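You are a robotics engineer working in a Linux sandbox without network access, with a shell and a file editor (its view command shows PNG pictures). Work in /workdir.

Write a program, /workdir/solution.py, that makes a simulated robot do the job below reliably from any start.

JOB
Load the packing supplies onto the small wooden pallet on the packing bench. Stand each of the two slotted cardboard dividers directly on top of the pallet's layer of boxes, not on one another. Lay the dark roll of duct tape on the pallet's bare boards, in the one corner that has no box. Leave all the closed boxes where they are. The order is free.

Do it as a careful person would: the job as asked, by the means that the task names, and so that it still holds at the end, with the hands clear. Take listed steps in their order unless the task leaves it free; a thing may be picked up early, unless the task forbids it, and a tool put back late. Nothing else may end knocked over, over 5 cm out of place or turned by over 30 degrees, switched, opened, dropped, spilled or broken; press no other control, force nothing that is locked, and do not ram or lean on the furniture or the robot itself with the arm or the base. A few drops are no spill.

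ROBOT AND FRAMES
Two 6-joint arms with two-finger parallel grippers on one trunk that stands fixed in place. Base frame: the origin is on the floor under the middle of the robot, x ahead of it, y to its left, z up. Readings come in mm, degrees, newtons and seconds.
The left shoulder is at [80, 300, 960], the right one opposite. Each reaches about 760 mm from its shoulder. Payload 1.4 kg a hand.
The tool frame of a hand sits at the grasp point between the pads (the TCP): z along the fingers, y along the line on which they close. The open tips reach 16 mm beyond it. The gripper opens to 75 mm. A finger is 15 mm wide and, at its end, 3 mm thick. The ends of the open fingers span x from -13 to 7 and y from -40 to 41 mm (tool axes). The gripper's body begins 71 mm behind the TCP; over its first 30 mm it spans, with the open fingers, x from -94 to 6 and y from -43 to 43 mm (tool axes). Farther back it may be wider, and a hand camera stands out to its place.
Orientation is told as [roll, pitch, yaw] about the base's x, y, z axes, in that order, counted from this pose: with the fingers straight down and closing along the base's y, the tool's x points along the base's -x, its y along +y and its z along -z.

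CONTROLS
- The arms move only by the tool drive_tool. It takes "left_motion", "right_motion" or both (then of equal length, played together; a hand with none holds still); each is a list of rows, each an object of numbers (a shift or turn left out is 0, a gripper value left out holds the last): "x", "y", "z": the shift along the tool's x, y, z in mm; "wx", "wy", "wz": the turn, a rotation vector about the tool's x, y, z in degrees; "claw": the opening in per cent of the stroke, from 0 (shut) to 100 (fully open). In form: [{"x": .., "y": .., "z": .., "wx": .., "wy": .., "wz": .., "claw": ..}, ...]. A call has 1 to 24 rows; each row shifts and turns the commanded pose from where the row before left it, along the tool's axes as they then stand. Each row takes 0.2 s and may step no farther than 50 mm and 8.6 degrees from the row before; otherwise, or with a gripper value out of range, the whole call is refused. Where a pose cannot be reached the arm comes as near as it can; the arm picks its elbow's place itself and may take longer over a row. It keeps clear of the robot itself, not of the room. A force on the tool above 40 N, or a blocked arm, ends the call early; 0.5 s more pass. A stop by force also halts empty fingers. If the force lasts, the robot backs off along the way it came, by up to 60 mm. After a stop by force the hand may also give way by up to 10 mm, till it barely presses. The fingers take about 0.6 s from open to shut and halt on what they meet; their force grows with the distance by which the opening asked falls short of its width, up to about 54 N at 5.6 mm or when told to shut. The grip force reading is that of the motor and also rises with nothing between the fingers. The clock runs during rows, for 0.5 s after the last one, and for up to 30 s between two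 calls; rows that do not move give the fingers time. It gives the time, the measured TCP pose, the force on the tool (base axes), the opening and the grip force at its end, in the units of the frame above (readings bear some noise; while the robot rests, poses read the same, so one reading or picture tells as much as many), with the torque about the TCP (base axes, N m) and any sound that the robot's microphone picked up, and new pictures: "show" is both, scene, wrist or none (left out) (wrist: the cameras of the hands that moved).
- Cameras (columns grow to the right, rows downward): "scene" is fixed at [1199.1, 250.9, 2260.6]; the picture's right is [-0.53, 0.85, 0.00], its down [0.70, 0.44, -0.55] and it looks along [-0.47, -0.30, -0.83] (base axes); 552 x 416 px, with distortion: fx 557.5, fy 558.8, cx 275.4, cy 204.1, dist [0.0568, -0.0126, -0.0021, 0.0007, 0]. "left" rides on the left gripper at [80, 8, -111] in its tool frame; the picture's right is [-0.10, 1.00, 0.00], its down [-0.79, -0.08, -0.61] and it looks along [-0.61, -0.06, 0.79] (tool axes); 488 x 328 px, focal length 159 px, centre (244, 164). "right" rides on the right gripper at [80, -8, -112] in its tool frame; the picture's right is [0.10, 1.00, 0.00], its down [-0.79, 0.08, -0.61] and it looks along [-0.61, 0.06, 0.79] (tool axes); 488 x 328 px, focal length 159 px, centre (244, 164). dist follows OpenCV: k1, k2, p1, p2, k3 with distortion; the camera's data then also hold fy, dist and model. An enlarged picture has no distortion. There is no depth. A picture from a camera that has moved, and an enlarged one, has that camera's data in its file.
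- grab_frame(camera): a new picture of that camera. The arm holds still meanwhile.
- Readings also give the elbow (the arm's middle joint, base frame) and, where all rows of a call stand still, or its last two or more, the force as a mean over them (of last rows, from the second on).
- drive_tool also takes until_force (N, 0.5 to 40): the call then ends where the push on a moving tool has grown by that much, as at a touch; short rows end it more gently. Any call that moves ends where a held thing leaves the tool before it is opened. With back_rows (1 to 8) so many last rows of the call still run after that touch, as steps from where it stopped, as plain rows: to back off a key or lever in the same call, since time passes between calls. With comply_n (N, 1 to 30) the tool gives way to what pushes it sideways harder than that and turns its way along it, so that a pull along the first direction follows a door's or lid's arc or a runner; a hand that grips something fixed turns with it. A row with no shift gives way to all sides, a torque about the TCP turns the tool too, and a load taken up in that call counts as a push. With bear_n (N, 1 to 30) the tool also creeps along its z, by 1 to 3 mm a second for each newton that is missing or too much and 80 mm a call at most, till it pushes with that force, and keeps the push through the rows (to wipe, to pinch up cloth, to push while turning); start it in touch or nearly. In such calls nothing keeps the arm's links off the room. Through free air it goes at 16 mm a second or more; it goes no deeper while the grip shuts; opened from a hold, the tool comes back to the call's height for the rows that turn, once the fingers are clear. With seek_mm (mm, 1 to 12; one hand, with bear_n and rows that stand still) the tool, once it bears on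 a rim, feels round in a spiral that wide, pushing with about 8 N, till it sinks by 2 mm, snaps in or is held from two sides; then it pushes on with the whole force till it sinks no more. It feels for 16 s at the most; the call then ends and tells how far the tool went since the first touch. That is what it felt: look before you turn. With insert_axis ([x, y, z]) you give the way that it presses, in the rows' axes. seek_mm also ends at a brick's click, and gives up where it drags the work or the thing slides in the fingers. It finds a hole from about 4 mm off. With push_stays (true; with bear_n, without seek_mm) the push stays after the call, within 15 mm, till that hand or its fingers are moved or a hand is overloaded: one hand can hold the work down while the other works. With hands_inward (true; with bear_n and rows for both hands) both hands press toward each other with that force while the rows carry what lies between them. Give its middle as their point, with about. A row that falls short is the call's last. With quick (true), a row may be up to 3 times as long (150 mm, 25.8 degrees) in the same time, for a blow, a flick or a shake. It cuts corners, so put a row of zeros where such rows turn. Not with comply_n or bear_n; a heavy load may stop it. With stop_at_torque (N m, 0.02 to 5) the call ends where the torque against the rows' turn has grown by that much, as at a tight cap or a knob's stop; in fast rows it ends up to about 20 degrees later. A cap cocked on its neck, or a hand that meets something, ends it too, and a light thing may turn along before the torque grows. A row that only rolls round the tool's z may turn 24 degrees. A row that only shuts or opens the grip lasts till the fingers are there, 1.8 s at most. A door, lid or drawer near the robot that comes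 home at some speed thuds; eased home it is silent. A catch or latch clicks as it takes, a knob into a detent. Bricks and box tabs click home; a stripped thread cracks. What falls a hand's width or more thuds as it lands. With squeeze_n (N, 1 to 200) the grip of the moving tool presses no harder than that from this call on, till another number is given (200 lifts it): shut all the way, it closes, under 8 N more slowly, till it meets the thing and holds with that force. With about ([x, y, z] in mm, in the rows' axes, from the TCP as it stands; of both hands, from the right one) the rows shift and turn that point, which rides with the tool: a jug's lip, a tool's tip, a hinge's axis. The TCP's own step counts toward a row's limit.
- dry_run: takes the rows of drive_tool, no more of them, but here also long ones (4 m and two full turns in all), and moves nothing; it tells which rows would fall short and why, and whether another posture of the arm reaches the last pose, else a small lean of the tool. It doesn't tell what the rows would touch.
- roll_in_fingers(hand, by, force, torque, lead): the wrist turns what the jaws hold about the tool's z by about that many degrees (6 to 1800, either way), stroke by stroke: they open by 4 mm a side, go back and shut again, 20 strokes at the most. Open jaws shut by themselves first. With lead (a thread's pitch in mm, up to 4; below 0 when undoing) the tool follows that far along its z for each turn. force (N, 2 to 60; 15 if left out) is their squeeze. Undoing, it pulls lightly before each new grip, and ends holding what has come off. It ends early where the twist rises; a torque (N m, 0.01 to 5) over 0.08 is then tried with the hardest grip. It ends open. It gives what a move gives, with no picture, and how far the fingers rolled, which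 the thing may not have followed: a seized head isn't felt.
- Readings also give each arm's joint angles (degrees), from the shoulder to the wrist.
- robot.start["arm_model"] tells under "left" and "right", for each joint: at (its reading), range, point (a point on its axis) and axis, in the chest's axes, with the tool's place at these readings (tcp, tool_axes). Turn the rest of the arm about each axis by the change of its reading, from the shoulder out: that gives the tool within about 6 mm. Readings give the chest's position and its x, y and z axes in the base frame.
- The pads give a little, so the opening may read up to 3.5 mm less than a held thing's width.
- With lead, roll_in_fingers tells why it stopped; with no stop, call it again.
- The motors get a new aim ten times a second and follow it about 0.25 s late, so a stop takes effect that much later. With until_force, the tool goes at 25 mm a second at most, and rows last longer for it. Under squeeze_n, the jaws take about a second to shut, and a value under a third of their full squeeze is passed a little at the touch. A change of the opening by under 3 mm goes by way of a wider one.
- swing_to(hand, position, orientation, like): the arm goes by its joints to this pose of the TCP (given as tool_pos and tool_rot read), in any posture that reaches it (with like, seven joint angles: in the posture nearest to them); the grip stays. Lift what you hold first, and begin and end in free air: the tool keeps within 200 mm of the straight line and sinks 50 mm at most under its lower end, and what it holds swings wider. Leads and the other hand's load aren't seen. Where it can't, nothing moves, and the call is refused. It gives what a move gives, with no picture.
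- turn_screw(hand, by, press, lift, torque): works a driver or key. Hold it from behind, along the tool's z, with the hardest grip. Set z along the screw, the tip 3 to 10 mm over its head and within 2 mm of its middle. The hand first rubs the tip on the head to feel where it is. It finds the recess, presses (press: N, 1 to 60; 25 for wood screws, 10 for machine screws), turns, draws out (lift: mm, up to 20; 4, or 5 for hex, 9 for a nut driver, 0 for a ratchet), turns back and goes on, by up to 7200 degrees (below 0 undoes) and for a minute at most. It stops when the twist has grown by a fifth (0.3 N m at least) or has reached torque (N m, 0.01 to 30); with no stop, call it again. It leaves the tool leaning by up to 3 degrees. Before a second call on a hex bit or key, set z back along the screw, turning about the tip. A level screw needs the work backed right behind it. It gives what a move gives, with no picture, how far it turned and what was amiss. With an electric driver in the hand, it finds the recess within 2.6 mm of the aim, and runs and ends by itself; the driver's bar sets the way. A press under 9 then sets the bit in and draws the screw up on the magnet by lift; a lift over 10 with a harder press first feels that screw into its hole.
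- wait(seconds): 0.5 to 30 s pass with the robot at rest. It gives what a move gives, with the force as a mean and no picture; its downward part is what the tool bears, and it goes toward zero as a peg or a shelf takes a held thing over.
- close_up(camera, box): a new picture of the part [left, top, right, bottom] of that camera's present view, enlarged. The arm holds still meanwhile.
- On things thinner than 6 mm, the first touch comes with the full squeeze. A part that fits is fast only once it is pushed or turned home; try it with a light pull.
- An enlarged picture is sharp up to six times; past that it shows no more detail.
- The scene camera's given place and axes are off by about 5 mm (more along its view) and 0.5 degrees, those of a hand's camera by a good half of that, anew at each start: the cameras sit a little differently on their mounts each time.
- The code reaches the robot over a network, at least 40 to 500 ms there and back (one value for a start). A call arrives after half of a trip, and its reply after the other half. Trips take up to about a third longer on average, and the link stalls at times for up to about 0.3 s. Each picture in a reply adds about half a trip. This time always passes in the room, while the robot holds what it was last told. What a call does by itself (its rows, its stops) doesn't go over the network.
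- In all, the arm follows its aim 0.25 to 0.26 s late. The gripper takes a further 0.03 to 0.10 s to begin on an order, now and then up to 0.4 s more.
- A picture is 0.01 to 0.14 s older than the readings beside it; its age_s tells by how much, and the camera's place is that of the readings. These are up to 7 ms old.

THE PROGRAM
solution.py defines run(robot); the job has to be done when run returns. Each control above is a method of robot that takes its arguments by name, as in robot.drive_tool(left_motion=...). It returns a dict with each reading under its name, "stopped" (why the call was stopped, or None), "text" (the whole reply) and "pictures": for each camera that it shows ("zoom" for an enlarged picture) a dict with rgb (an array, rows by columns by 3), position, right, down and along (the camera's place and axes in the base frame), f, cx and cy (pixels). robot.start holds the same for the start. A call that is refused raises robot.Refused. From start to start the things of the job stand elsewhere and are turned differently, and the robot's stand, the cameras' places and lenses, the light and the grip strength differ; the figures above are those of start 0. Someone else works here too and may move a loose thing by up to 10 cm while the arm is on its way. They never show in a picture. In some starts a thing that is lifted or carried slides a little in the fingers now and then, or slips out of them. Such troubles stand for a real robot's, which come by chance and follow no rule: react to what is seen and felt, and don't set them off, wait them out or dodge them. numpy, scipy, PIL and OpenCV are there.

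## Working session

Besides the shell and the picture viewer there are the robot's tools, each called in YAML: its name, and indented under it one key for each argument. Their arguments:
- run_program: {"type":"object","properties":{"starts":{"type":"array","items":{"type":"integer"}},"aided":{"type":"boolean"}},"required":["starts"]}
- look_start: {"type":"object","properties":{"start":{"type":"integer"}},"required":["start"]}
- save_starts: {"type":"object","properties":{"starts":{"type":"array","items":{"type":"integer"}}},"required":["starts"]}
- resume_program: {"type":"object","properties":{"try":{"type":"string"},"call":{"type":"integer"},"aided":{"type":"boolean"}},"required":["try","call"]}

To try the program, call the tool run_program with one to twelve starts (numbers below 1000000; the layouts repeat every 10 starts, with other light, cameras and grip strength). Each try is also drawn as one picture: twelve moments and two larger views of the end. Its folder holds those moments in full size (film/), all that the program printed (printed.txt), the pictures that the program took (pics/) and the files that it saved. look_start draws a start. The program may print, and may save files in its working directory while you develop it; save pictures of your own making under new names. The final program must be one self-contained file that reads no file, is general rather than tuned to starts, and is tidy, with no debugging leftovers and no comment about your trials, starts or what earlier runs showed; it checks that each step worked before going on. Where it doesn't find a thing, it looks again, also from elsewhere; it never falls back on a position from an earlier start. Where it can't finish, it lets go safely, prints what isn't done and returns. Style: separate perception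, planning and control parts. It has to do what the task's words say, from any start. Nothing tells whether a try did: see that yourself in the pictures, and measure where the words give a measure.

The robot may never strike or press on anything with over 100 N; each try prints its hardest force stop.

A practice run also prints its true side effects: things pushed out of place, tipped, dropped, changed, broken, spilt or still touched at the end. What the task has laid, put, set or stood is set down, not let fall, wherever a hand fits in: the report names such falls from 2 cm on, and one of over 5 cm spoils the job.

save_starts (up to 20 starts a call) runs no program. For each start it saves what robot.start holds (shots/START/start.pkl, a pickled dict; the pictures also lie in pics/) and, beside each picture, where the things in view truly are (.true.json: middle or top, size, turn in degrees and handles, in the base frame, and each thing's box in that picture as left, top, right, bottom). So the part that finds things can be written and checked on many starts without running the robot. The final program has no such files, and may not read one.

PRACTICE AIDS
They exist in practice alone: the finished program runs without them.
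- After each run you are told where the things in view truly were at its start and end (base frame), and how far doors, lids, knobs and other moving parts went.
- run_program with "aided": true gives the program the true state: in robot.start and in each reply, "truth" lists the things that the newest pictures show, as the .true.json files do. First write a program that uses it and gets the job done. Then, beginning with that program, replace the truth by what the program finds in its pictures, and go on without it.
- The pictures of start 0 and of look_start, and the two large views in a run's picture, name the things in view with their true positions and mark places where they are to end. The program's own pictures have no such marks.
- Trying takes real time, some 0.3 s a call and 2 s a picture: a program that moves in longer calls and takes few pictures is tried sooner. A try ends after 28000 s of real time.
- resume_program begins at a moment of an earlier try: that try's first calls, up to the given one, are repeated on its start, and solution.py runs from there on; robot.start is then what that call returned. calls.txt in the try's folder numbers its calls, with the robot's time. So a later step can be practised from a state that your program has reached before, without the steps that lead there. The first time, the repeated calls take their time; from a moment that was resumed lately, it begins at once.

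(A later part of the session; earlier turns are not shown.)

```bash
cd /workdir && cat src/30_world.py src/40_arm.py
```

```text
# ======================================================================================
# Perception: what stands where
# ======================================================================================

DIVIDER_SHAPE, TAPE_SHAPE = DividerShape(), TapeShape()
WORK_AREA = [[280, -750], [1050, 750]]


@dataclass(eq=False)
class Thing:
    shape: object
    pose: Pose = None   # where it was last known to be
    seen: bool = False  # whether the last look bore that out
    tries: int = 0      # how often a hand has gone for it

    @property
    def name(self):
        return self.shape.name

    def solids(self):
        return self.shape.solids(self.pose) if self.pose else []

    def bears(self, other):
        if not other.seen:
            return False
        offset = other.pose.p - self.pose(self.shape.height * Z)
        return abs(offset[2]) < 25 and np.linalg.norm(offset) < 130


def solids_of(things, without=None):
    return [solid for thing in things if thing is not without for solid in thing.solids()]


class Pallet:
    """The pallet with its layer of boxes, and the bench that it stands on."""

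    def __init__(self, shape, pose):
        self.shape, self.pose = shape, pose

    @property
    def top(self):
        return self.pose.p[2]

    @property
    def boards(self):
        return self.top - BOX[2]

    @property
    def bench(self):
        return self.boards - PALLET[2]

    @property
    def corner(self):
        """The middle of the free corner, on the boards."""
        return self.pose([*(self.shape.free * BOX_PITCH), -BOX[2]])

    def boxes(self):
        """The layer as two overlapping blocks that leave out the free corner."""
        free, outer = np.array(self.shape.free), BOX_PITCH + BOX[:2] / 2
        ends = (np.where(np.arange(2) == axis, BOX[:2] / 2, outer) * free for axis in (0, 1))
        return [block(self.pose, [*(-outer * free), -BOX[2]], [*end, 0]) for end in ends]

    def solids(self):
        x, y, _ = PALLET / 2
        under = self.bench - self.top
        bench = block(self.pose, [-x - 50, -1500, under - 60], [1200, 1500, under])
        return self.boxes() + [block(self.pose, [-x, -y, under], [x, y, -BOX[2]]), bench]

    def margin_on_layer(self, pose):
        """How far inside the layer's outline a divider's foot is."""
        points = pose(DIVIDER_SHAPE.foot)
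        return -np.min([Block(box.pose, box.half + 1e3 * Z).distance(points) for box in self.boxes()], 0).max()

    def holds(self, thing):
        """Whether a thing was seen to rest where the job wants it."""
        if not thing.seen or thing.pose.tilt > 6:
            return False
        if thing.shape is DIVIDER_SHAPE:
            return abs(thing.pose.p[2] - self.top) < 15 and self.margin_on_layer(thing.pose) > 0
        off = np.abs((thing.pose.p - self.corner) @ self.pose.R)
        return bool((off < [22, 45, 15]).all())


class Camera:
    """The scene camera, or the camera of a hand."""

    def __init__(self, link, hand=None):
        self.link, self.hand, self.name = link, hand, hand.side if hand else "scene"
        self.correction = ORIGIN  # takes the camera from its stated place to its true one
        self.whole = None

    def look(self):
        if self.hand:
            self.link.call("wait", seconds=0.5)
        picture = self.link.call("grab_frame", camera=self.name)["pictures"][self.name]
        if self.hand:
            self.correction = self.hand.pose @ self.hand.read.inverse()
        self.whole = View(picture, self.correction)
        return self.whole

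    def close_up(self, points, margin):
        """A new, enlarged picture of some points, with `margin` mm round them."""
        window = self.whole.window(points, margin * self.whole.focal[0] / max(self.whole.depth(points).mean(), 50))
        return View(self.link.call("close_up", camera=self.name, box=window)["pictures"]["zoom"], self.correction)


class Eyes:
    """Finds the pallet and the things, and tells the arms where they truly are."""

    def __init__(self, link, hands):
        self.hands, self.scene = hands, Camera(link)
        self.on = {hand: Camera(link, hand) for hand in hands}

    def _arms(self, camera):
        return [hand.fingers() if hand is camera.hand else hand.body() for hand in self.hands]

    def find_pallet(self):
        """The pallet, or None. Levels the scene camera by the layer of boxes."""
        view, arms = self.scene.look(), self._arms(self.scene)
        found = [candidates(LayerShape(), view, top, WORK_AREA, 1, cell=6.0, yaw_step=3.0)[0]
                 for top in range(870, 1300, 40)]
        guess = max(found, key=lambda pair: pair[0])[1]
        shapes = [LayerShape((i, j)) for i in (-1, 1) for j in (-1, 1)]
        fits = [Fitter(shape, guess, [view], freedom(15, 25, 2, 0), arms).best() for shape in shapes]
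        shape, fit = max(zip(shapes, fits), key=lambda pair: pair[1].support)
        if not fit.good():
            return None
        views = [self.scene.close_up(fit.pose(shape.points[shape.points[:, 1] * side > -20]), 15) for side in (-1, 1)]
        fit = Fitter(shape, fit.pose, views, freedom(4, 8, 0.5, 0.4), arms).best()
        level = Pose.upright(fit.pose.p, fit.pose.yaw)
        self.scene.correction = level @ fit.pose.inverse() @ self.scene.correction
        return Pallet(shape, level) if fit.good() else None

    def tie(self, hand, pallet, doubt):
        """Makes a hand's camera and the scene camera, which may be `doubt` mm off, agree on the pallet."""
        layer = Thing(pallet.shape, pallet.pose)
        if not self.follow(hand, layer, [], freedom(doubt, doubt, 0.3, 0.2)):
            return False
        shift = layer.pose.p - pallet.pose.p
        self.scene.correction, pallet.pose = self.scene.correction.shifted(shift), pallet.pose.shifted(shift)
        return True

    def _measure(self, camera, shape, guess, twists, solids, pivot=None, margin=25):
        """Fits a shape in a close-up."""
        if camera.whole.shows(guess(shape.points)).mean() < 0.4:
            return Fit(guess, 0.0, 0.0)
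        view = camera.close_up(guess(shape.points), margin)
        fit = Fitter(shape, guess, [view], twists, [*solids, *self._arms(camera)], pivot).best()
        debug_fit("measure", shape, guess, fit, view)
        return fit

    def _search(self, camera, shape, feet, solids, known):
        """The pose of an upright thing of this shape, at any of these heights and not a known one, or None."""
        view, yaw = camera.whole, 2.0 if shape.symmetry else 0.0
        found = [pair for foot in feet for pair in candidates(shape, view, foot, WORK_AREA, 3, known)]
        fits = [Fitter(shape, pose, [view], freedom(5, 3, yaw, 0), [*solids, *self._arms(camera)]).best()
                for _, pose in sorted(found, key=lambda pair: -pair[0])[:6]]
        debug("rough", shape.name, fits)
        fits = [self._measure(camera, shape, fit.pose, freedom(4, 6, yaw, 1.5), solids)
                for fit in sorted(fits, key=lambda fit: -fit.support)[:3] if fit.good(0.35)]
        return max((fit for fit in fits if fit.good(0.58)), key=lambda fit: fit.support, default=Fit(None, 0, 0)).pose

    def survey(self, pallet, things, hand=None):
        """Looks for each thing that isn't marked as seen: first where it was, then everywhere."""
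        camera = self.on[hand] if hand else self.scene
        camera.look()
        for thing in things:
            if thing.pose and not thing.seen:
                solids = pallet.boxes() + solids_of(things, thing)
                fit = self._measure(camera, thing.shape, thing.pose, freedom(7, 5, 3, 2), solids)
                if fit.good(0.58):
                    thing.pose, thing.seen = fit.pose, True
        for thing in things:
            if thing.seen:
                continue
            seen = [other for other in things if other.seen]
            alike = [other for other in seen if other.shape is thing.shape]
            if any(abs(other.pose.p[2] - pallet.bench - DIVIDER[2]) < 20 for other in alike):
                pose = alike[0].pose.shifted(-DIVIDER[2] * Z)  # only a divider can bear another at that height
            else:
                feet = [pallet.bench, pallet.bench + BOX[2], pallet.top]
                feet += [pallet.bench + DIVIDER[2]] * (thing.shape is DIVIDER_SHAPE)
                pose = self._search(camera, thing.shape, feet, pallet.boxes() + solids_of(seen), seen)
            if pose:
                thing.pose, thing.seen = pose, True

    def _sight(self, hand, shape, guess, twists, solids):
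        camera = self.on[hand]
        fit = Fitter(shape, guess, [camera.look()], twists, [*solids, *self._arms(camera)], hand.pose.p).best()
        debug_fit("sight", shape, guess, fit, camera.whole, hand)
        return fit

    def _still_there(self, thing, solids):
        self.scene.look()
        fit = self._measure(self.scene, thing.shape, thing.pose, freedom(5, 4, 2, 1), solids)
        return fit.good() and fit.pose.distance_to(thing.pose) < 15

    def follow(self, hand, thing, solids, doubt=freedom(5, 5, 1.5, 0.4)):
        """Looks at a resting thing from a hand and corrects the poses of both. False if it isn't there."""
        fit = self._sight(hand, thing.shape, thing.pose, np.vstack([hand.doubt(), doubt]), solids)
        if not fit.good(0.5) or (fit.pose.distance_to(thing.pose) > 18 and not self._still_there(thing, solids)):
            return False
        from_hand = hand.pose.inverse() @ fit.pose
        if not hand.learn(fit.pose.twist_to(thing.pose, hand.pose.p), doubt):
            return False
        thing.pose = hand.pose @ from_hand
        return True

    def in_fingers(self, hand, shape, held):
        """How a thing lies in the fingers now: its pose in the tool frame, or None."""
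        fit = self._sight(hand, shape, hand.pose @ held, freedom(7, 7, 6, 6), [])
        return hand.pose.inverse() @ fit.pose if fit.good(0.5) else None

    def locate_load(self, hand, shape, held, solids, trust):
        """Finds a held thing with the scene camera and corrects the hand's pose by this share of the error."""
        guess, doubt = hand.pose @ held, freedom(3, 3, 1, 1)
        self.scene.look()
        fit = self._measure(self.scene, shape, guess, np.vstack([hand.doubt() / 1.5, doubt]), solids, hand.pose.p, 40)
        return fit.good(0.5) and hand.learn(trust * guess.twist_to(fit.pose, hand.pose.p), doubt / 2)


# ======================================================================================
# Planning: the arm and its paths
# ======================================================================================

LEAST_BEND = np.radians(10)  # the arm's own control falters with a straighter elbow


def six(joints):
    """The six joints that an arm has, of the seven that readings list."""
    return np.delete(np.array(joints, float), 2, axis=0)


def tool_axes(heading, pitch):
    """Tool axes with the fingers swung `pitch` up from straight down toward `heading`, closing level."""
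    return turn(heading * Z) @ turn(-pitch * Y) @ FINGERS_DOWN


class Arm:
    """Closed-form kinematics: a yaw joint, three pitch joints, a sideways joint and a roll joint."""

    def __init__(self, start, side):
        model = start["arm_model"][side]
        points, axes = six(model["point"]) + start["chest position"], six(model["axis"])
        tcp = np.array(model["tcp"]) + start["chest position"]
        tool = Rotation.from_matrix(np.array(model["tool_axes"]).T).as_matrix()
        wrist = points[4] + axes[4] * ((points[5] - points[4]) @ axes[4])
        self.base = np.array([*points[0, :2], points[1, 2]])
        self.lengths = np.linalg.norm(np.diff([self.base, *points[1:4], wrist], axis=0), axis=1)
        self.offset = (tcp - wrist) @ tool
        self.low, self.high = six(model["range"]).T
        angles = self._angles(tcp, tool)[0]
        left = turn(angles[0] * Z) @ Y
        sideways = np.cross(wrist - points[3], left)
        self.sign = np.sign(np.einsum("jk,jk->j", axes, [Z, left, left, left, sideways, tool[:, 2]]))
        self.zero = six(model["at"]) - self.sign * angles
        self.camera = Pose(tcp, tool).local(start["pictures"][side]["position"])

    def _angles(self, p, R):
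        lead, upper, fore, link = self.lengths
        wrist = p - R @ self.offset - self.base
        heading = np.arctan2(wrist[..., 1], wrist[..., 0])
        ahead = np.stack([np.cos(heading), np.sin(heading), 0 * heading], -1)
        z = R[..., 2]
        pitch = np.arctan2((z * ahead).sum(-1), z[..., 2])
        pitch = np.where(pitch < -np.pi / 2, pitch + 2 * np.pi, pitch)
        sideways = np.arcsin(np.clip((z * np.cross(Z, ahead)).sum(-1), -1, 1))
        x = np.cos(pitch)[..., None] * ahead - np.sin(pitch)[..., None] * Z
        roll = np.arctan2((R[..., 0] * np.cross(z, x)).sum(-1), (R[..., 0] * x).sum(-1))
        out = np.linalg.norm(wrist[..., :2], axis=-1) - lead - link * np.sin(pitch)
        up = wrist[..., 2] - link * np.cos(pitch)
        span = np.hypot(out, up)
        bend = np.arccos(np.clip((span ** 2 - upper ** 2 - fore ** 2) / (2 * upper * fore), -1, np.cos(LEAST_BEND)))
        shoulder = np.arctan2(out, up) - np.arctan2(fore * np.sin(bend), upper + fore * np.cos(bend))
        angles = np.stack([heading, shoulder, bend, pitch - shoulder - bend, sideways, roll], -1)
        return np.degrees(angles), (upper + fore) * np.cos(LEAST_BEND / 2) - span

    def solve(self, p, R):
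        """Joint angles for poses, or for the nearest in reach, and the slack left of reach (mm) and range (degrees)."""
        angles, spare = self._angles(p, R)
        joints = self.zero + self.sign * angles
        return joints, np.minimum(spare, np.minimum(joints - self.low, self.high - joints).min(-1))

    def joints(self, pose):
        return self.solve(pose.p, pose.R)[0]

    def chain(self, joints):
        """Shoulder, elbow, wrist pitch joint and wrist, the tool's place and its axes."""
        angles = np.radians((joints - self.zero) * self.sign)[..., None]
        heading, sideways, roll = angles[..., 0, :], angles[..., 4, :], angles[..., 5, :]
        ahead = np.cos(heading) * X + np.sin(heading) * Y
        pitches = np.cumsum(angles[..., 1:4, :], axis=-2)
        ways = np.sin(pitches) * ahead[..., None, :] + np.cos(pitches) * Z
        links = np.concatenate([ahead[..., None, :], ways], -2) * self.lengths[:, None]
        points = self.base + np.cumsum(links, axis=-2)
        z = np.cos(sideways) * ways[..., 2, :] + np.sin(sideways) * np.cross(Z, ahead)
        x = np.cos(pitches[..., 2, :]) * ahead - np.sin(pitches[..., 2, :]) * Z
        x = np.cos(roll) * x + np.sin(roll) * np.cross(z, x)
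        R = np.stack([x, np.cross(z, x), z], -1)
        return points, points[..., 3, :] + R @ self.offset, R

    def pose(self, joints):
        return Pose(*self.chain(joints)[1:])

    def sweep(self, start, end, step, turn_step):
        """Postures from one to another, evenly spaced so that the tool's steps are no larger than these."""
        _, p, R = self.chain(np.linspace(start, end, 9))
        shifts, turns = np.diff(p, axis=0), turn_vector(R[1:] @ np.swapaxes(R[:-1], 1, 2))
        longest = np.linalg.norm([shifts / step, turns / turn_step], axis=-1).max()
        return np.linspace(start, end, int(8 * longest) + 2)

    def twists(self, joints):
        """For each joint, the twist about the tool's place that one degree of it makes."""
        pose = self.pose(joints)
        return np.array([10 * pose.twist_to(self.pose(joints + nudge), pose.p) for nudge in np.eye(6) / 10])

    def hand_balls(self, opening):
        """Fingers, gripper body, wrist and camera as rows of place in the tool frame and radius."""
        finger = [[-3, 2, 10, 6], [-4, 4, -4, 9], [-8, 6, -20, 12], [-13, 8, -38, 16], [-18, 10, -58, 20]]
        balls = [[x, side * (opening / 2 + y), z, r] for x, y, z, r in finger for side in (-1, 1)]
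        balls += [[x, y, -84, 20] for x in (-12, -45, -78) for y in (-32, 0, 32)]
        balls += [[-44, 0, -125, 34], [-44, 0, -166, 38], [-100, 0, -166, 38], [*self.camera, 16], [40, 0, -125, 12]]
        return np.array(balls, float)

    def body(self, joints, opening):
        """The arm with its hand as spheres, for one posture or for each of many."""
        points, p, R = self.chain(joints)
        shares = np.linspace(0, 1, 6)[1:, None]
        links = [points[..., k:k + 1, :] * (1 - shares) + points[..., k + 1:k + 2, :] * shares for k in (0, 1)]
        hand = self.hand_balls(opening)
        centres = np.concatenate([*links, p[..., None, :] + hand[:, :3] @ np.swapaxes(R, -1, -2)], -2)
        return Balls(centres, np.concatenate([np.full(10, 42.0), hand[:, 3]]))


class Space:
    """Where one arm may move: among these solids, with this opening and perhaps a load (points in the tool frame).

    A way is a list of postures; on each leg between two of them all joints turn evenly.
    `hazard` tells for places of the load how bad it would be to lose it there.
    """

    def __init__(self, arm, solids, opening, load=None, hazard=None):
        self.arm, self.solids, self.opening, self.hazard = arm, solids, opening, hazard
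        self.load = np.zeros((0, 3)) if load is None else load
        self.rng = np.random.default_rng(0)

    def gaps(self, joints):
        """For one posture or each of many, how far each part of the arm and the load is from the nearest solid."""
        body, (_, p, R) = self.arm.body(joints, self.opening), self.arm.chain(joints)
        points = np.concatenate([body.centres, p[..., None, :] + self.load @ np.swapaxes(R, -1, -2)], -2)
        radii = np.concatenate([body.radii, np.zeros(len(self.load))])
        return np.min([solid.distance(points) for solid in self.solids], 0) - radii

    def room(self, poses):
        """The least slack and the least gap of the arm at these poses; no gap if one is out of reach."""
        joints, slack = self.arm.solve(np.array([pose.p for pose in poses]), np.array([pose.R for pose in poses]))
        return slack.min(), self.gaps(joints).min() if slack.min() > 0 else 0.0

    def passable(self, way):
        return self._clear(way, self._test(way[0], way[-1], 15.0))

    def route(self, start, goal):
        """A clear way from one posture to another, or None."""
        for margin in (35.0, 20.0, 10.0):
            free = self._test(start, goal, margin)
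            way = [start, goal] if self._clear([start, goal], free) else self._connect(start, goal, free)
            if way:
                return self._improve(way, free)
        return None

    def _test(self, start, goal, margin):
        """A test for postures: `margin` off all solids, or toward the way's ends as far off as these are."""
        ends = [(self.arm.pose(joints).p, self.gaps(joints)) for joints in (start, goal)]

        def free(joints):
            p, least = self.arm.chain(joints)[1], margin
            for place, gaps in ends:
                away = np.linalg.norm(p - place, axis=1)
                least = np.minimum(least, gaps - 2 + 0.12 * np.maximum(away - 25, 0)[:, None])
            return (self.gaps(joints) >= least).all(1)
        return free

    def _clear(self, way, free):
        return all(free(self.arm.sweep(a, b, 15.0, 4.0)).all() for a, b in zip(way, way[1:]))

    def _cost(self, start, end):
        """How long and how hazardous a leg is, or each of many."""
        _, p, R = self.arm.chain(np.linspace(start, end, 5))
        length = np.linalg.norm(np.diff(p, axis=0), axis=-1).sum(0) + np.linalg.norm(end - start, axis=-1)
        hazard = self.hazard(p + R @ self.load.mean(0)).mean(0) if self.hazard else 0.0
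        return (40 + length) * (1 + hazard)

    def _near(self, joints, scale, rise=0.0):
        """Random postures near these, as far as they are well in reach; a load stays as level as it is."""
        _, p, R = self.arm.chain(joints)
        spread = scale * self.rng.normal([0, 0, rise, 0, 0], [80, 70, 70, 12, 12], (len(joints), 5))
        R = turn(spread[:, 3:4] * Z) @ R @ turn(spread[:, 4:] * Y * (len(self.load) == 0))
        joints, slack = self.arm.solve(p + spread[:, :3], R)
        return joints[slack > 6]

    def _connect(self, start, goal, free):
        """A cheap way by random stops (A*, testing each leg only when it comes up), or None."""
        shares, scales = self.rng.uniform([-0.2, 0.3], [1.2, 1.3], (4000, 2)).T[..., None]
        stops = self._near(start + np.clip(shares, 0, 1) * (goal - start), scales, rise=80.0)
        stops = stops[free(stops)]
        spaced = np.sort(np.unique(self.arm.chain(stops)[1] // 45, axis=0, return_index=True)[1])
        stops = np.vstack([start, goal, stops[spaced[:300]]])
        to_goal, queue, reached = self._cost(stops, goal), [(0.0, 0.0, [0])], set()
        while queue:
            _, cost, way = heapq.heappop(queue)
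            if way[-1] in reached or not self._clear(stops[way[-2:]], free):
                continue
            if way[-1] == 1:
                return list(stops[way])
            reached.add(way[-1])
            costs = cost + self._cost(stops[way[-1]], stops)
            for k in {1, *np.argsort(costs)[:30]} - reached:
                heapq.heappush(queue, (costs[k] + to_goal[k] * (k != 1), costs[k], way + [k]))
        return None

    def _improve(self, way, free):
        """Drops the stops that a way can do without, and shifts the others while that makes it cheaper."""
        for scale in (0.5, 0.3, 0.3, 0.15, 0.15):
            for k in range(len(way) - 2, 0, -1):
                before, after = way[k - 1], way[k + 1]
                stops = np.vstack([way[k], self._near(np.tile(way[k], (40, 1)), scale)])
                costs = self._cost(before, stops) + self._cost(stops, after)
                if self._cost(before, after) < costs[0] and self._clear([before, after], free):
                    del way[k]
                    continue
                better = [stops[i] for i in np.argsort(costs) if costs[i] < costs[0]]
                way[k] = next((stop for stop in better if self._clear([before, stop, after], free)), way[k])
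        return way
```

```bash
cd /workdir && cat src/50_plan.py src/60_control.py
```

```text
# ======================================================================================
# Planning: grips and places
# ======================================================================================

HOVER = {"divider": 32.0, "tape": 65.0}     # how high over its place a carried thing arrives
FINGER_CORNER = np.array([7.0, 0.0, 16.0])  # the corner of a fingertip that is lowest when the tool leans forward


@dataclass
class Stage:
    """A pose of the tool in a thing's frame, how near the hand has to come to it, and in what strides."""
    pose: Pose
    within: float
    stride: float


@dataclass
class Grip:
    """A way to hold a thing; the poses are the tool's, in the thing's frame."""
    stages: list    # the hand looks from each, and shuts at the last
    lifted: Pose    # where it goes then
    opening: float  # while it approaches
    widths: tuple   # least and greatest opening while it holds
    cost: float

    @property
    def pose(self):
        return self.stages[-1].pose


def divider_grips():
    """Pinches of a panel's free end, near its top, from the side."""
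    ends = [(np.array([side * DIVIDER[0] / 2, cross]), 90 + 90 * side, 0.0)
            for side in (-1, 1) for cross in (-CROSS_PANEL_Y, CROSS_PANEL_Y)]
    ends += [(np.array([0, side * DIVIDER[1] / 2]), -90 * side, 8.0) for side in (-1, 1)]
    for end, heading, cost in ends:
        ahead = turn(heading * Z) @ X
        for depth, height, extra in ((42, 118, 0), (30, 118, 2), (30, 108, 4)):
            for pitch in range(50, 96, 5):
                pose = Pose(np.array([*end, height]) + depth * ahead, tool_axes(heading, pitch))
                stages = [Stage(pose.shifted(-(depth + 85) * ahead + 30 * Z), 25, 30),
                          Stage(pose.shifted(-(depth + 32) * ahead), 6, 30), Stage(pose, 2.5, 25)]
                yield Grip(stages, pose.shifted(28 * Z), 60.0, (0.2, 5.0), cost + extra + 0.1 * abs(pitch - 75))


def tape_grips(heading, deepest=18.0, chord=42.0):
    """Pinches of the roll's wall at its left or right, as steep as reach allows.

    One finger dips into the hole, as deep as lets it take up only `chord` of the hole's width.
    """
    for pitch in range(30, 84, 2):
        slope = np.radians(pitch)
        dip = min(deepest, chord * np.sin(slope) * np.cos(slope))
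        behind, before = dip * np.tan(slope), min(dip / np.tan(slope), 15 * np.cos(slope))
        inner = np.sqrt(HOLE_RADIUS ** 2 - ((behind + before) / 2) ** 2)
        for side in (-1, 1):
            for swing in (0, -8, 8):
                frame = Pose.upright([0, 0, 0], heading + swing)
                lowest = [(behind - before) / 2, side * (inner + TAPE_RADIUS) / 2, TAPE_HEIGHT - dip]
                pose = frame @ Pose(np.array(lowest), tool_axes(0, pitch)) @ Pose(-FINGER_CORNER, np.eye(3))
                ahead = frame.R[:, 0]
                stages = [Stage(pose.shifted(-75 * ahead + 95 * Z), 25, 30),
                          Stage(pose.shifted(-20 * ahead + (dip + 22) * Z), 6, 30),
                          Stage(pose.shifted((dip + 7) * Z), 3, 15), Stage(pose, 2.2, 9)]
                lifted = pose.shifted(-8 * ahead + 28 * Z)
                yield Grip(stages, lifted, 58.0, (12.0, 36.0), 0.5 * pitch + 0.05 * abs(swing) + 0.5 * side)


@dataclass
class Move:
    hand: object
    grip: Grip
    place: Pose


class Planner:
    """Chooses the hand, the grip and the place for a thing."""

    def __init__(self, hands, pallet, things):
        self.hands, self.pallet, self.things = hands, pallet, things
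        self.stands = []   # what the tape was found lying on
        self.side = 1.0    # the end of the pallet at which the supplies wait
        self.known = 320   # how far from the pallet's middle the bench is known at that end

    def note_supplies(self):
        """Notes on which side the supplies wait, and the box that the tape lies on."""
        waiting = [thing for thing in self.things if thing.seen and not self.pallet.holds(thing)]
        if waiting:
            self.known = 800
            self.side = np.sign(sum(self.pallet.pose.local(thing.pose.p)[1] for thing in waiting))
        for thing in waiting:
            raised = thing.pose.p[2] - self.pallet.bench
            if thing.shape is TAPE_SHAPE and abs(raised - BOX[2]) < 25:
                x, y, _ = BOX / 2 + [15, 50, 0]
                self.stands = [block(Pose(thing.pose.p, self.pallet.pose.R), [-x, -y, -raised], [x, y, 0])]

    def solids(self, hand, without=None):
        """All that a hand has to keep clear of."""
        plate, mast = block(ORIGIN, [-120, -450, 800], [130, 450, 890]), block(ORIGIN, [-50, -30, 800], [10, 30, 2000])
        unknown = block(self.pallet.pose, [-230, self.side * self.known, -210], [1200, self.side * 1500, 130])
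        return [plate, mast, unknown, *self.pallet.solids(), *self.stands, *solids_of(self.things, without),
                *(other.body() for other in self.hands if other is not hand)]

    def hazard(self, points):
        """How bad it would be to lose a thing at these points: the worse the higher, and the nearer the bench's edge."""
        inside = self.pallet.pose.local(points)[..., 0] + PALLET[0] / 2
        return ((points[..., 2] - self.pallet.bench) / 100) ** 2 + np.maximum(90 - inside, 0) / 15

    def _grips(self, hand, thing, pose):
        """The grips that a hand can make on a thing in this pose, each with its cost, best first."""
        if thing.shape is TAPE_SHAPE:
            grips = tape_grips(bearing(pose.p - hand.arm.base) - pose.yaw)
        else:
            grips = divider_grips()
        space, usable = Space(hand.arm, self.solids(hand, thing), 60.0), []
        for grip in grips:
            slack, gap = space.room([pose @ grip.lifted, *(pose @ stage.pose for stage in grip.stages)])
            if slack > 2 and gap > 3:
                usable.append((grip.cost - min(slack, 9) - 0.1 * min(slack, 25) - 0.3 * min(gap, 20), grip))
        return [grip for _, grip in sorted(usable, key=lambda pair: pair[0])]

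    def _layer_places(self, thing):
        """Places for a divider on the boxes, best first; the first divider goes to the far end."""
        placed = [other for other in self.things
                  if other is not thing and other.shape is DIVIDER_SHAPE and self.pallet.holds(other)]
        places = []
        for yaw in (0, 90, -15, 15, -30, 30, -45, 45):
            for x in range(-100, 101, 20):
                for y in range(-200, 201, 10):
                    pose = self.pallet.pose @ Pose.upright([x, y, 0], yaw)
                    margin = self.pallet.margin_on_layer(pose)
                    points = pose(middles(DIVIDER_SHAPE.top) - 20 * Z)
                    gap = min((solid.distance(points).min() for other in placed for solid in other.solids()), default=99)
                    if margin > 8 and gap > 25:
                        room = 0.0 if placed else -0.15 * self.side * y
                        places.append((min(margin, 26) + 0.4 * min(gap, 70) + room - 0.2 * abs(yaw) - 0.03 * abs(x), pose))
        return [pose for _, pose in sorted(places, key=lambda pair: -pair[0])]

    def _bench_places(self, thing, giver):
        """Places on the bench, beside the pallet, from which the other hand can take a thing on."""
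        taker = next(hand for hand in self.hands if hand is not giver)
        solids, places = self.solids(taker, thing), []
        near = 105 if thing.shape is DIVIDER_SHAPE else 130
        for y in range(390, 640, 30):
            for x in range(-near, 1, 30):
                pose = self.pallet.pose @ Pose.upright([x, self.side * y, self.pallet.bench - self.pallet.top])
                points = pose(thing.shape.points * [1, 1, 0.5] + 40 * Z)
                if min(solid.distance(points).min() for solid in solids) > 25 and self._grips(taker, thing, pose):
                    places.append(pose)
            if len(places) > 5:
                break
        return places

    def goals(self, thing):
        if thing.shape is DIVIDER_SHAPE:
            return self._layer_places(thing)
        off_boxes = self.pallet.pose.R @ [*np.multiply(self.pallet.shape.free, [4, 7]), 0]
        return [Pose(self.pallet.corner + off_boxes, self.pallet.pose.R)]

    def place_for(self, hand, thing, held, places):
        """The first of these places, turned as suits the hand, at which it can set down what it holds so."""
        space = Space(hand.arm, self.solids(hand, thing), 50.0)
        period = thing.shape.symmetry
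        for place in places:
            options = []
            for yaw in np.arange(0, 360, period or 5):
                pose = place @ Pose.upright([0, 0, 0], yaw)
                tool = pose @ held.inverse()
                slack, gap = space.room([tool, tool.shifted(HOVER[thing.name] * Z)])
                if slack > 6 and gap > 3:
                    askew = abs(wrap(bearing(tool.R[:, 2]) - bearing(tool.p - hand.arm.base)))
                    options.append((min(slack, 20) + min(gap, 25) - 0.2 * askew, pose))
            if options:
                return max(options, key=lambda pair: pair[0])[1]
        return None

    def plan(self, thing, hands):
        """A move of one of these hands that brings a thing to its goal, else toward the other hand, else None."""
        grips = [(hand, self._grips(hand, thing, thing.pose)) for hand in hands]
        goals = self.goals(thing)
        for wanted in (goals[:8], goals[8:400:3], None):
            for hand, usable in grips:
                places = self._bench_places(thing, hand) if wanted is None and usable else wanted
                for grip in usable[:30:3]:
                    place = self.place_for(hand, thing, grip.pose.inverse(), places)
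                    if place is not None:
                        return Move(hand, grip, place)
        return None


# ======================================================================================
# Control
# ======================================================================================

STROKE = 75.0
JOINT_DOUBT = np.array([1.2, 1.0, 1.2, 3.0, 2.2, 2.5])  # how far the joints may truly be from their readings
FRICTION = np.array([0.2, 0.7, 0.4, 0.45, 0.2, 0.25])   # how far a joint trails its command while it moves
MOST_SAG = np.array([1.5, 3.0, 2.5, 5.5, 3.0, 3.0])     # how far weight may hold a joint off its command
FINE_JOINTS = [0, 3, 4, 5]                              # shoulder and elbow stick and jump; these don't


def miss(tool, aim):
    """How far a tool is off its aim. Along and between the fingers it counts half, and a few degrees don't."""
    return np.linalg.norm(aim.local(tool.p) * [1, 0.5, 0.5]) + 2 * max(tool.angle_to(aim) - 3, 0)


class Setback(Exception):
    """A step didn't work as meant; the job looks again and goes on from what it sees."""


class Link:
    """Calls the robot's controls and keeps the newest readings."""

    def __init__(self, robot):
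        self.robot, self.readings = robot, dict(robot.start)

    def call(self, control, **arguments):
        try:
            reply = getattr(self.robot, control)(**arguments)
        except self.robot.Refused as refusal:
            raise Setback(f"{control} was refused: {refusal}") from None
        self.readings.update(reply)
        return reply


class Hand:
    """One arm with its gripper. Poses given to it and told by it are true ones, as far as the cameras have shown."""

    def __init__(self, link, side):
        self.link, self.side = link, side
        self.nominal = Arm(link.robot.start, side)  # the arm as the readings tell it
        self.arm = Arm(link.robot.start, side)      # the arm with its joints' offsets
        self.command = self.joints                  # the soft joints trail this
        self.sag = np.zeros(6)                      # by this much apart from friction

    def _reading(self, name):
        return self.link.readings[f"{self.side}_{name}"]

    @property
    def read(self):
        spin = Rotation.from_euler("xyz", self._reading("tool_rot"), degrees=True).as_matrix()
        return Pose(np.array(self._reading("tool_pos"), float), spin @ FINGERS_DOWN)

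    @property
    def joints(self):
        return self.nominal.joints(self.read)

    @property
    def pose(self):
        return self.arm.pose(self.joints)

    @property
    def opening(self):
        return self._reading("opening")

    def holds(self, widths):
        """Whether the fingers squeeze something this wide; if they have gone slack, they are shut again first."""
        for _ in range(3):
            if self._reading("finger_force") > 25:
                break
            self.set_opening(0)
        return widths[0] < self.opening < widths[1]

    def body(self):
        return self.arm.body(self.joints, self.opening)

    def fingers(self):
        """The parts of the hand that its own camera has in view."""
        balls = self.arm.hand_balls(self.opening)[:-2]
        return Balls(self.pose(balls[:, :3]), balls[:, 3])

    def doubt(self):
        """Twists about the tool's place that the joints' doubt amounts to."""
        return self.arm.twists(self.joints) * JOINT_DOUBT[:, None]

    def learn(self, twist, other_doubt):
        """Takes the joints' share of a seen error into their offsets. False if it is too large to be theirs."""
        shares = np.linalg.lstsq(np.vstack([self.doubt(), other_doubt]).T, twist, rcond=None)[0]
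        debug("learn", self.side, twist, np.linalg.norm(shares), (self.nominal.zero - self.arm.zero + JOINT_DOUBT * shares[:6]) * self.arm.sign)
        if np.linalg.norm(shares) > 4.5:
            return False
        self.arm.zero = self.arm.zero - JOINT_DOUBT * shares[:6]
        return True

    def _drive(self, rows):
        stopped = self.link.call("drive_tool", **{f"{self.side}_motion": rows})["stopped"]
        if stopped:
            self.command = self.joints
            raise Setback(f"the {self.side} hand was stopped: {stopped}")

    def _steer(self, command, step):
        """Takes the command evenly to these joint angles, by rows of up to `step` mm."""
        poses = [self.nominal.pose(joints) for joints in self.nominal.sweep(self.command, command, step, 1.5 + step / 5)]
        rows = [dict(zip(("x", "y", "z", "wx", "wy", "wz"), map(float, (*a.local(b.p), *turn_vector(a.R.T @ b.R)))))
                for a, b in zip(poses, poses[1:])]
        self.command = command
        for first in range(0, len(rows), 24):
            self._drive(rows[first:first + 24])

    def _move_joints(self, wanted, step):
        """One move toward joint angles, with the command as far beyond them as the joints will trail."""
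        before = self.joints
        self.sag = np.clip(self.sag, self.command - before - FRICTION, self.command - before + FRICTION)
        self.sag = np.clip(self.sag, -MOST_SAG, MOST_SAG)
        lead = self.sag + np.clip(2 * (wanted - before), -FRICTION, FRICTION)
        self._steer(np.clip(wanted + lead, self.arm.low + 1, self.arm.high - 1), step)
        if (np.abs(self.command - self.joints) > MOST_SAG + 3).any():
            self.command = self.joints + self.sag  # the robot has given up a command that it couldn't follow
            raise Setback(f"the {self.side} hand fell short of its way")
        moved = self.joints - before
        felt = self.command - self.joints - FRICTION * np.sign(moved)
        self.sag = np.where(np.abs(moved) > 1.0, (self.sag + felt) / 2, self.sag)

    def _nudge(self, pose, step, within):
        """One move toward a pose; the fine joints alone make it if they can come near enough."""
        trimmed, weight = self.joints, np.array([0.7, 0.7, 0.7, 1, 1, 1])
        error = self.pose.twist_to(pose, self.pose.p) * weight
        trimmed[FINE_JOINTS] += np.linalg.lstsq((self.arm.twists(trimmed)[FINE_JOINTS] * weight).T, error, rcond=None)[0]
        self._move_joints(trimmed if miss(self.arm.pose(trimmed), pose) < within else self.arm.joints(pose), step)

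    def travel(self, way):
        """Passes through postures without fine correction."""
        for joints in way[1:]:
            self._move_joints(joints, 27.0)

    def reach(self, pose, within, stride=25.0):
        """Goes straight to a pose in strides, correcting after each, and as near as it can."""
        start = self.pose
        twist = start.twist_to(pose, start.p)
        count = int(max(np.linalg.norm(twist[3:]), 3 * np.linalg.norm(twist[:3])) / stride) + 1
        for share in np.arange(1, count) / count:
            self._nudge(start.turned(share * twist[:3], start.p).shifted(share * twist[3:]), stride / 2.5, 2.0)
        for _ in range(6):
            if miss(self.pose, pose) < within:
                return
            self._nudge(pose, stride / 2.5, min(0.8 * within, 3.0))

    def press_down(self, depth, step=3.0):
        """Lowers the tool by up to `depth`, till it no longer follows the command. True if it was held up."""
        start, lead, heights = self.pose, self.command - self.joints, [self.pose.p[2]]
        for drop in np.arange(step, depth + step, step):
            self._steer(self.arm.joints(start.shifted(-drop * Z)) + lead, step)
            heights.append(self.pose.p[2])
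            if len(heights) > 4 and heights[-5] - heights[-1] < step:
                return True
        return False

    def set_opening(self, opening):
        self._drive([{"claw": float(np.clip(100 * opening / STROKE, 0, 100))}])
```

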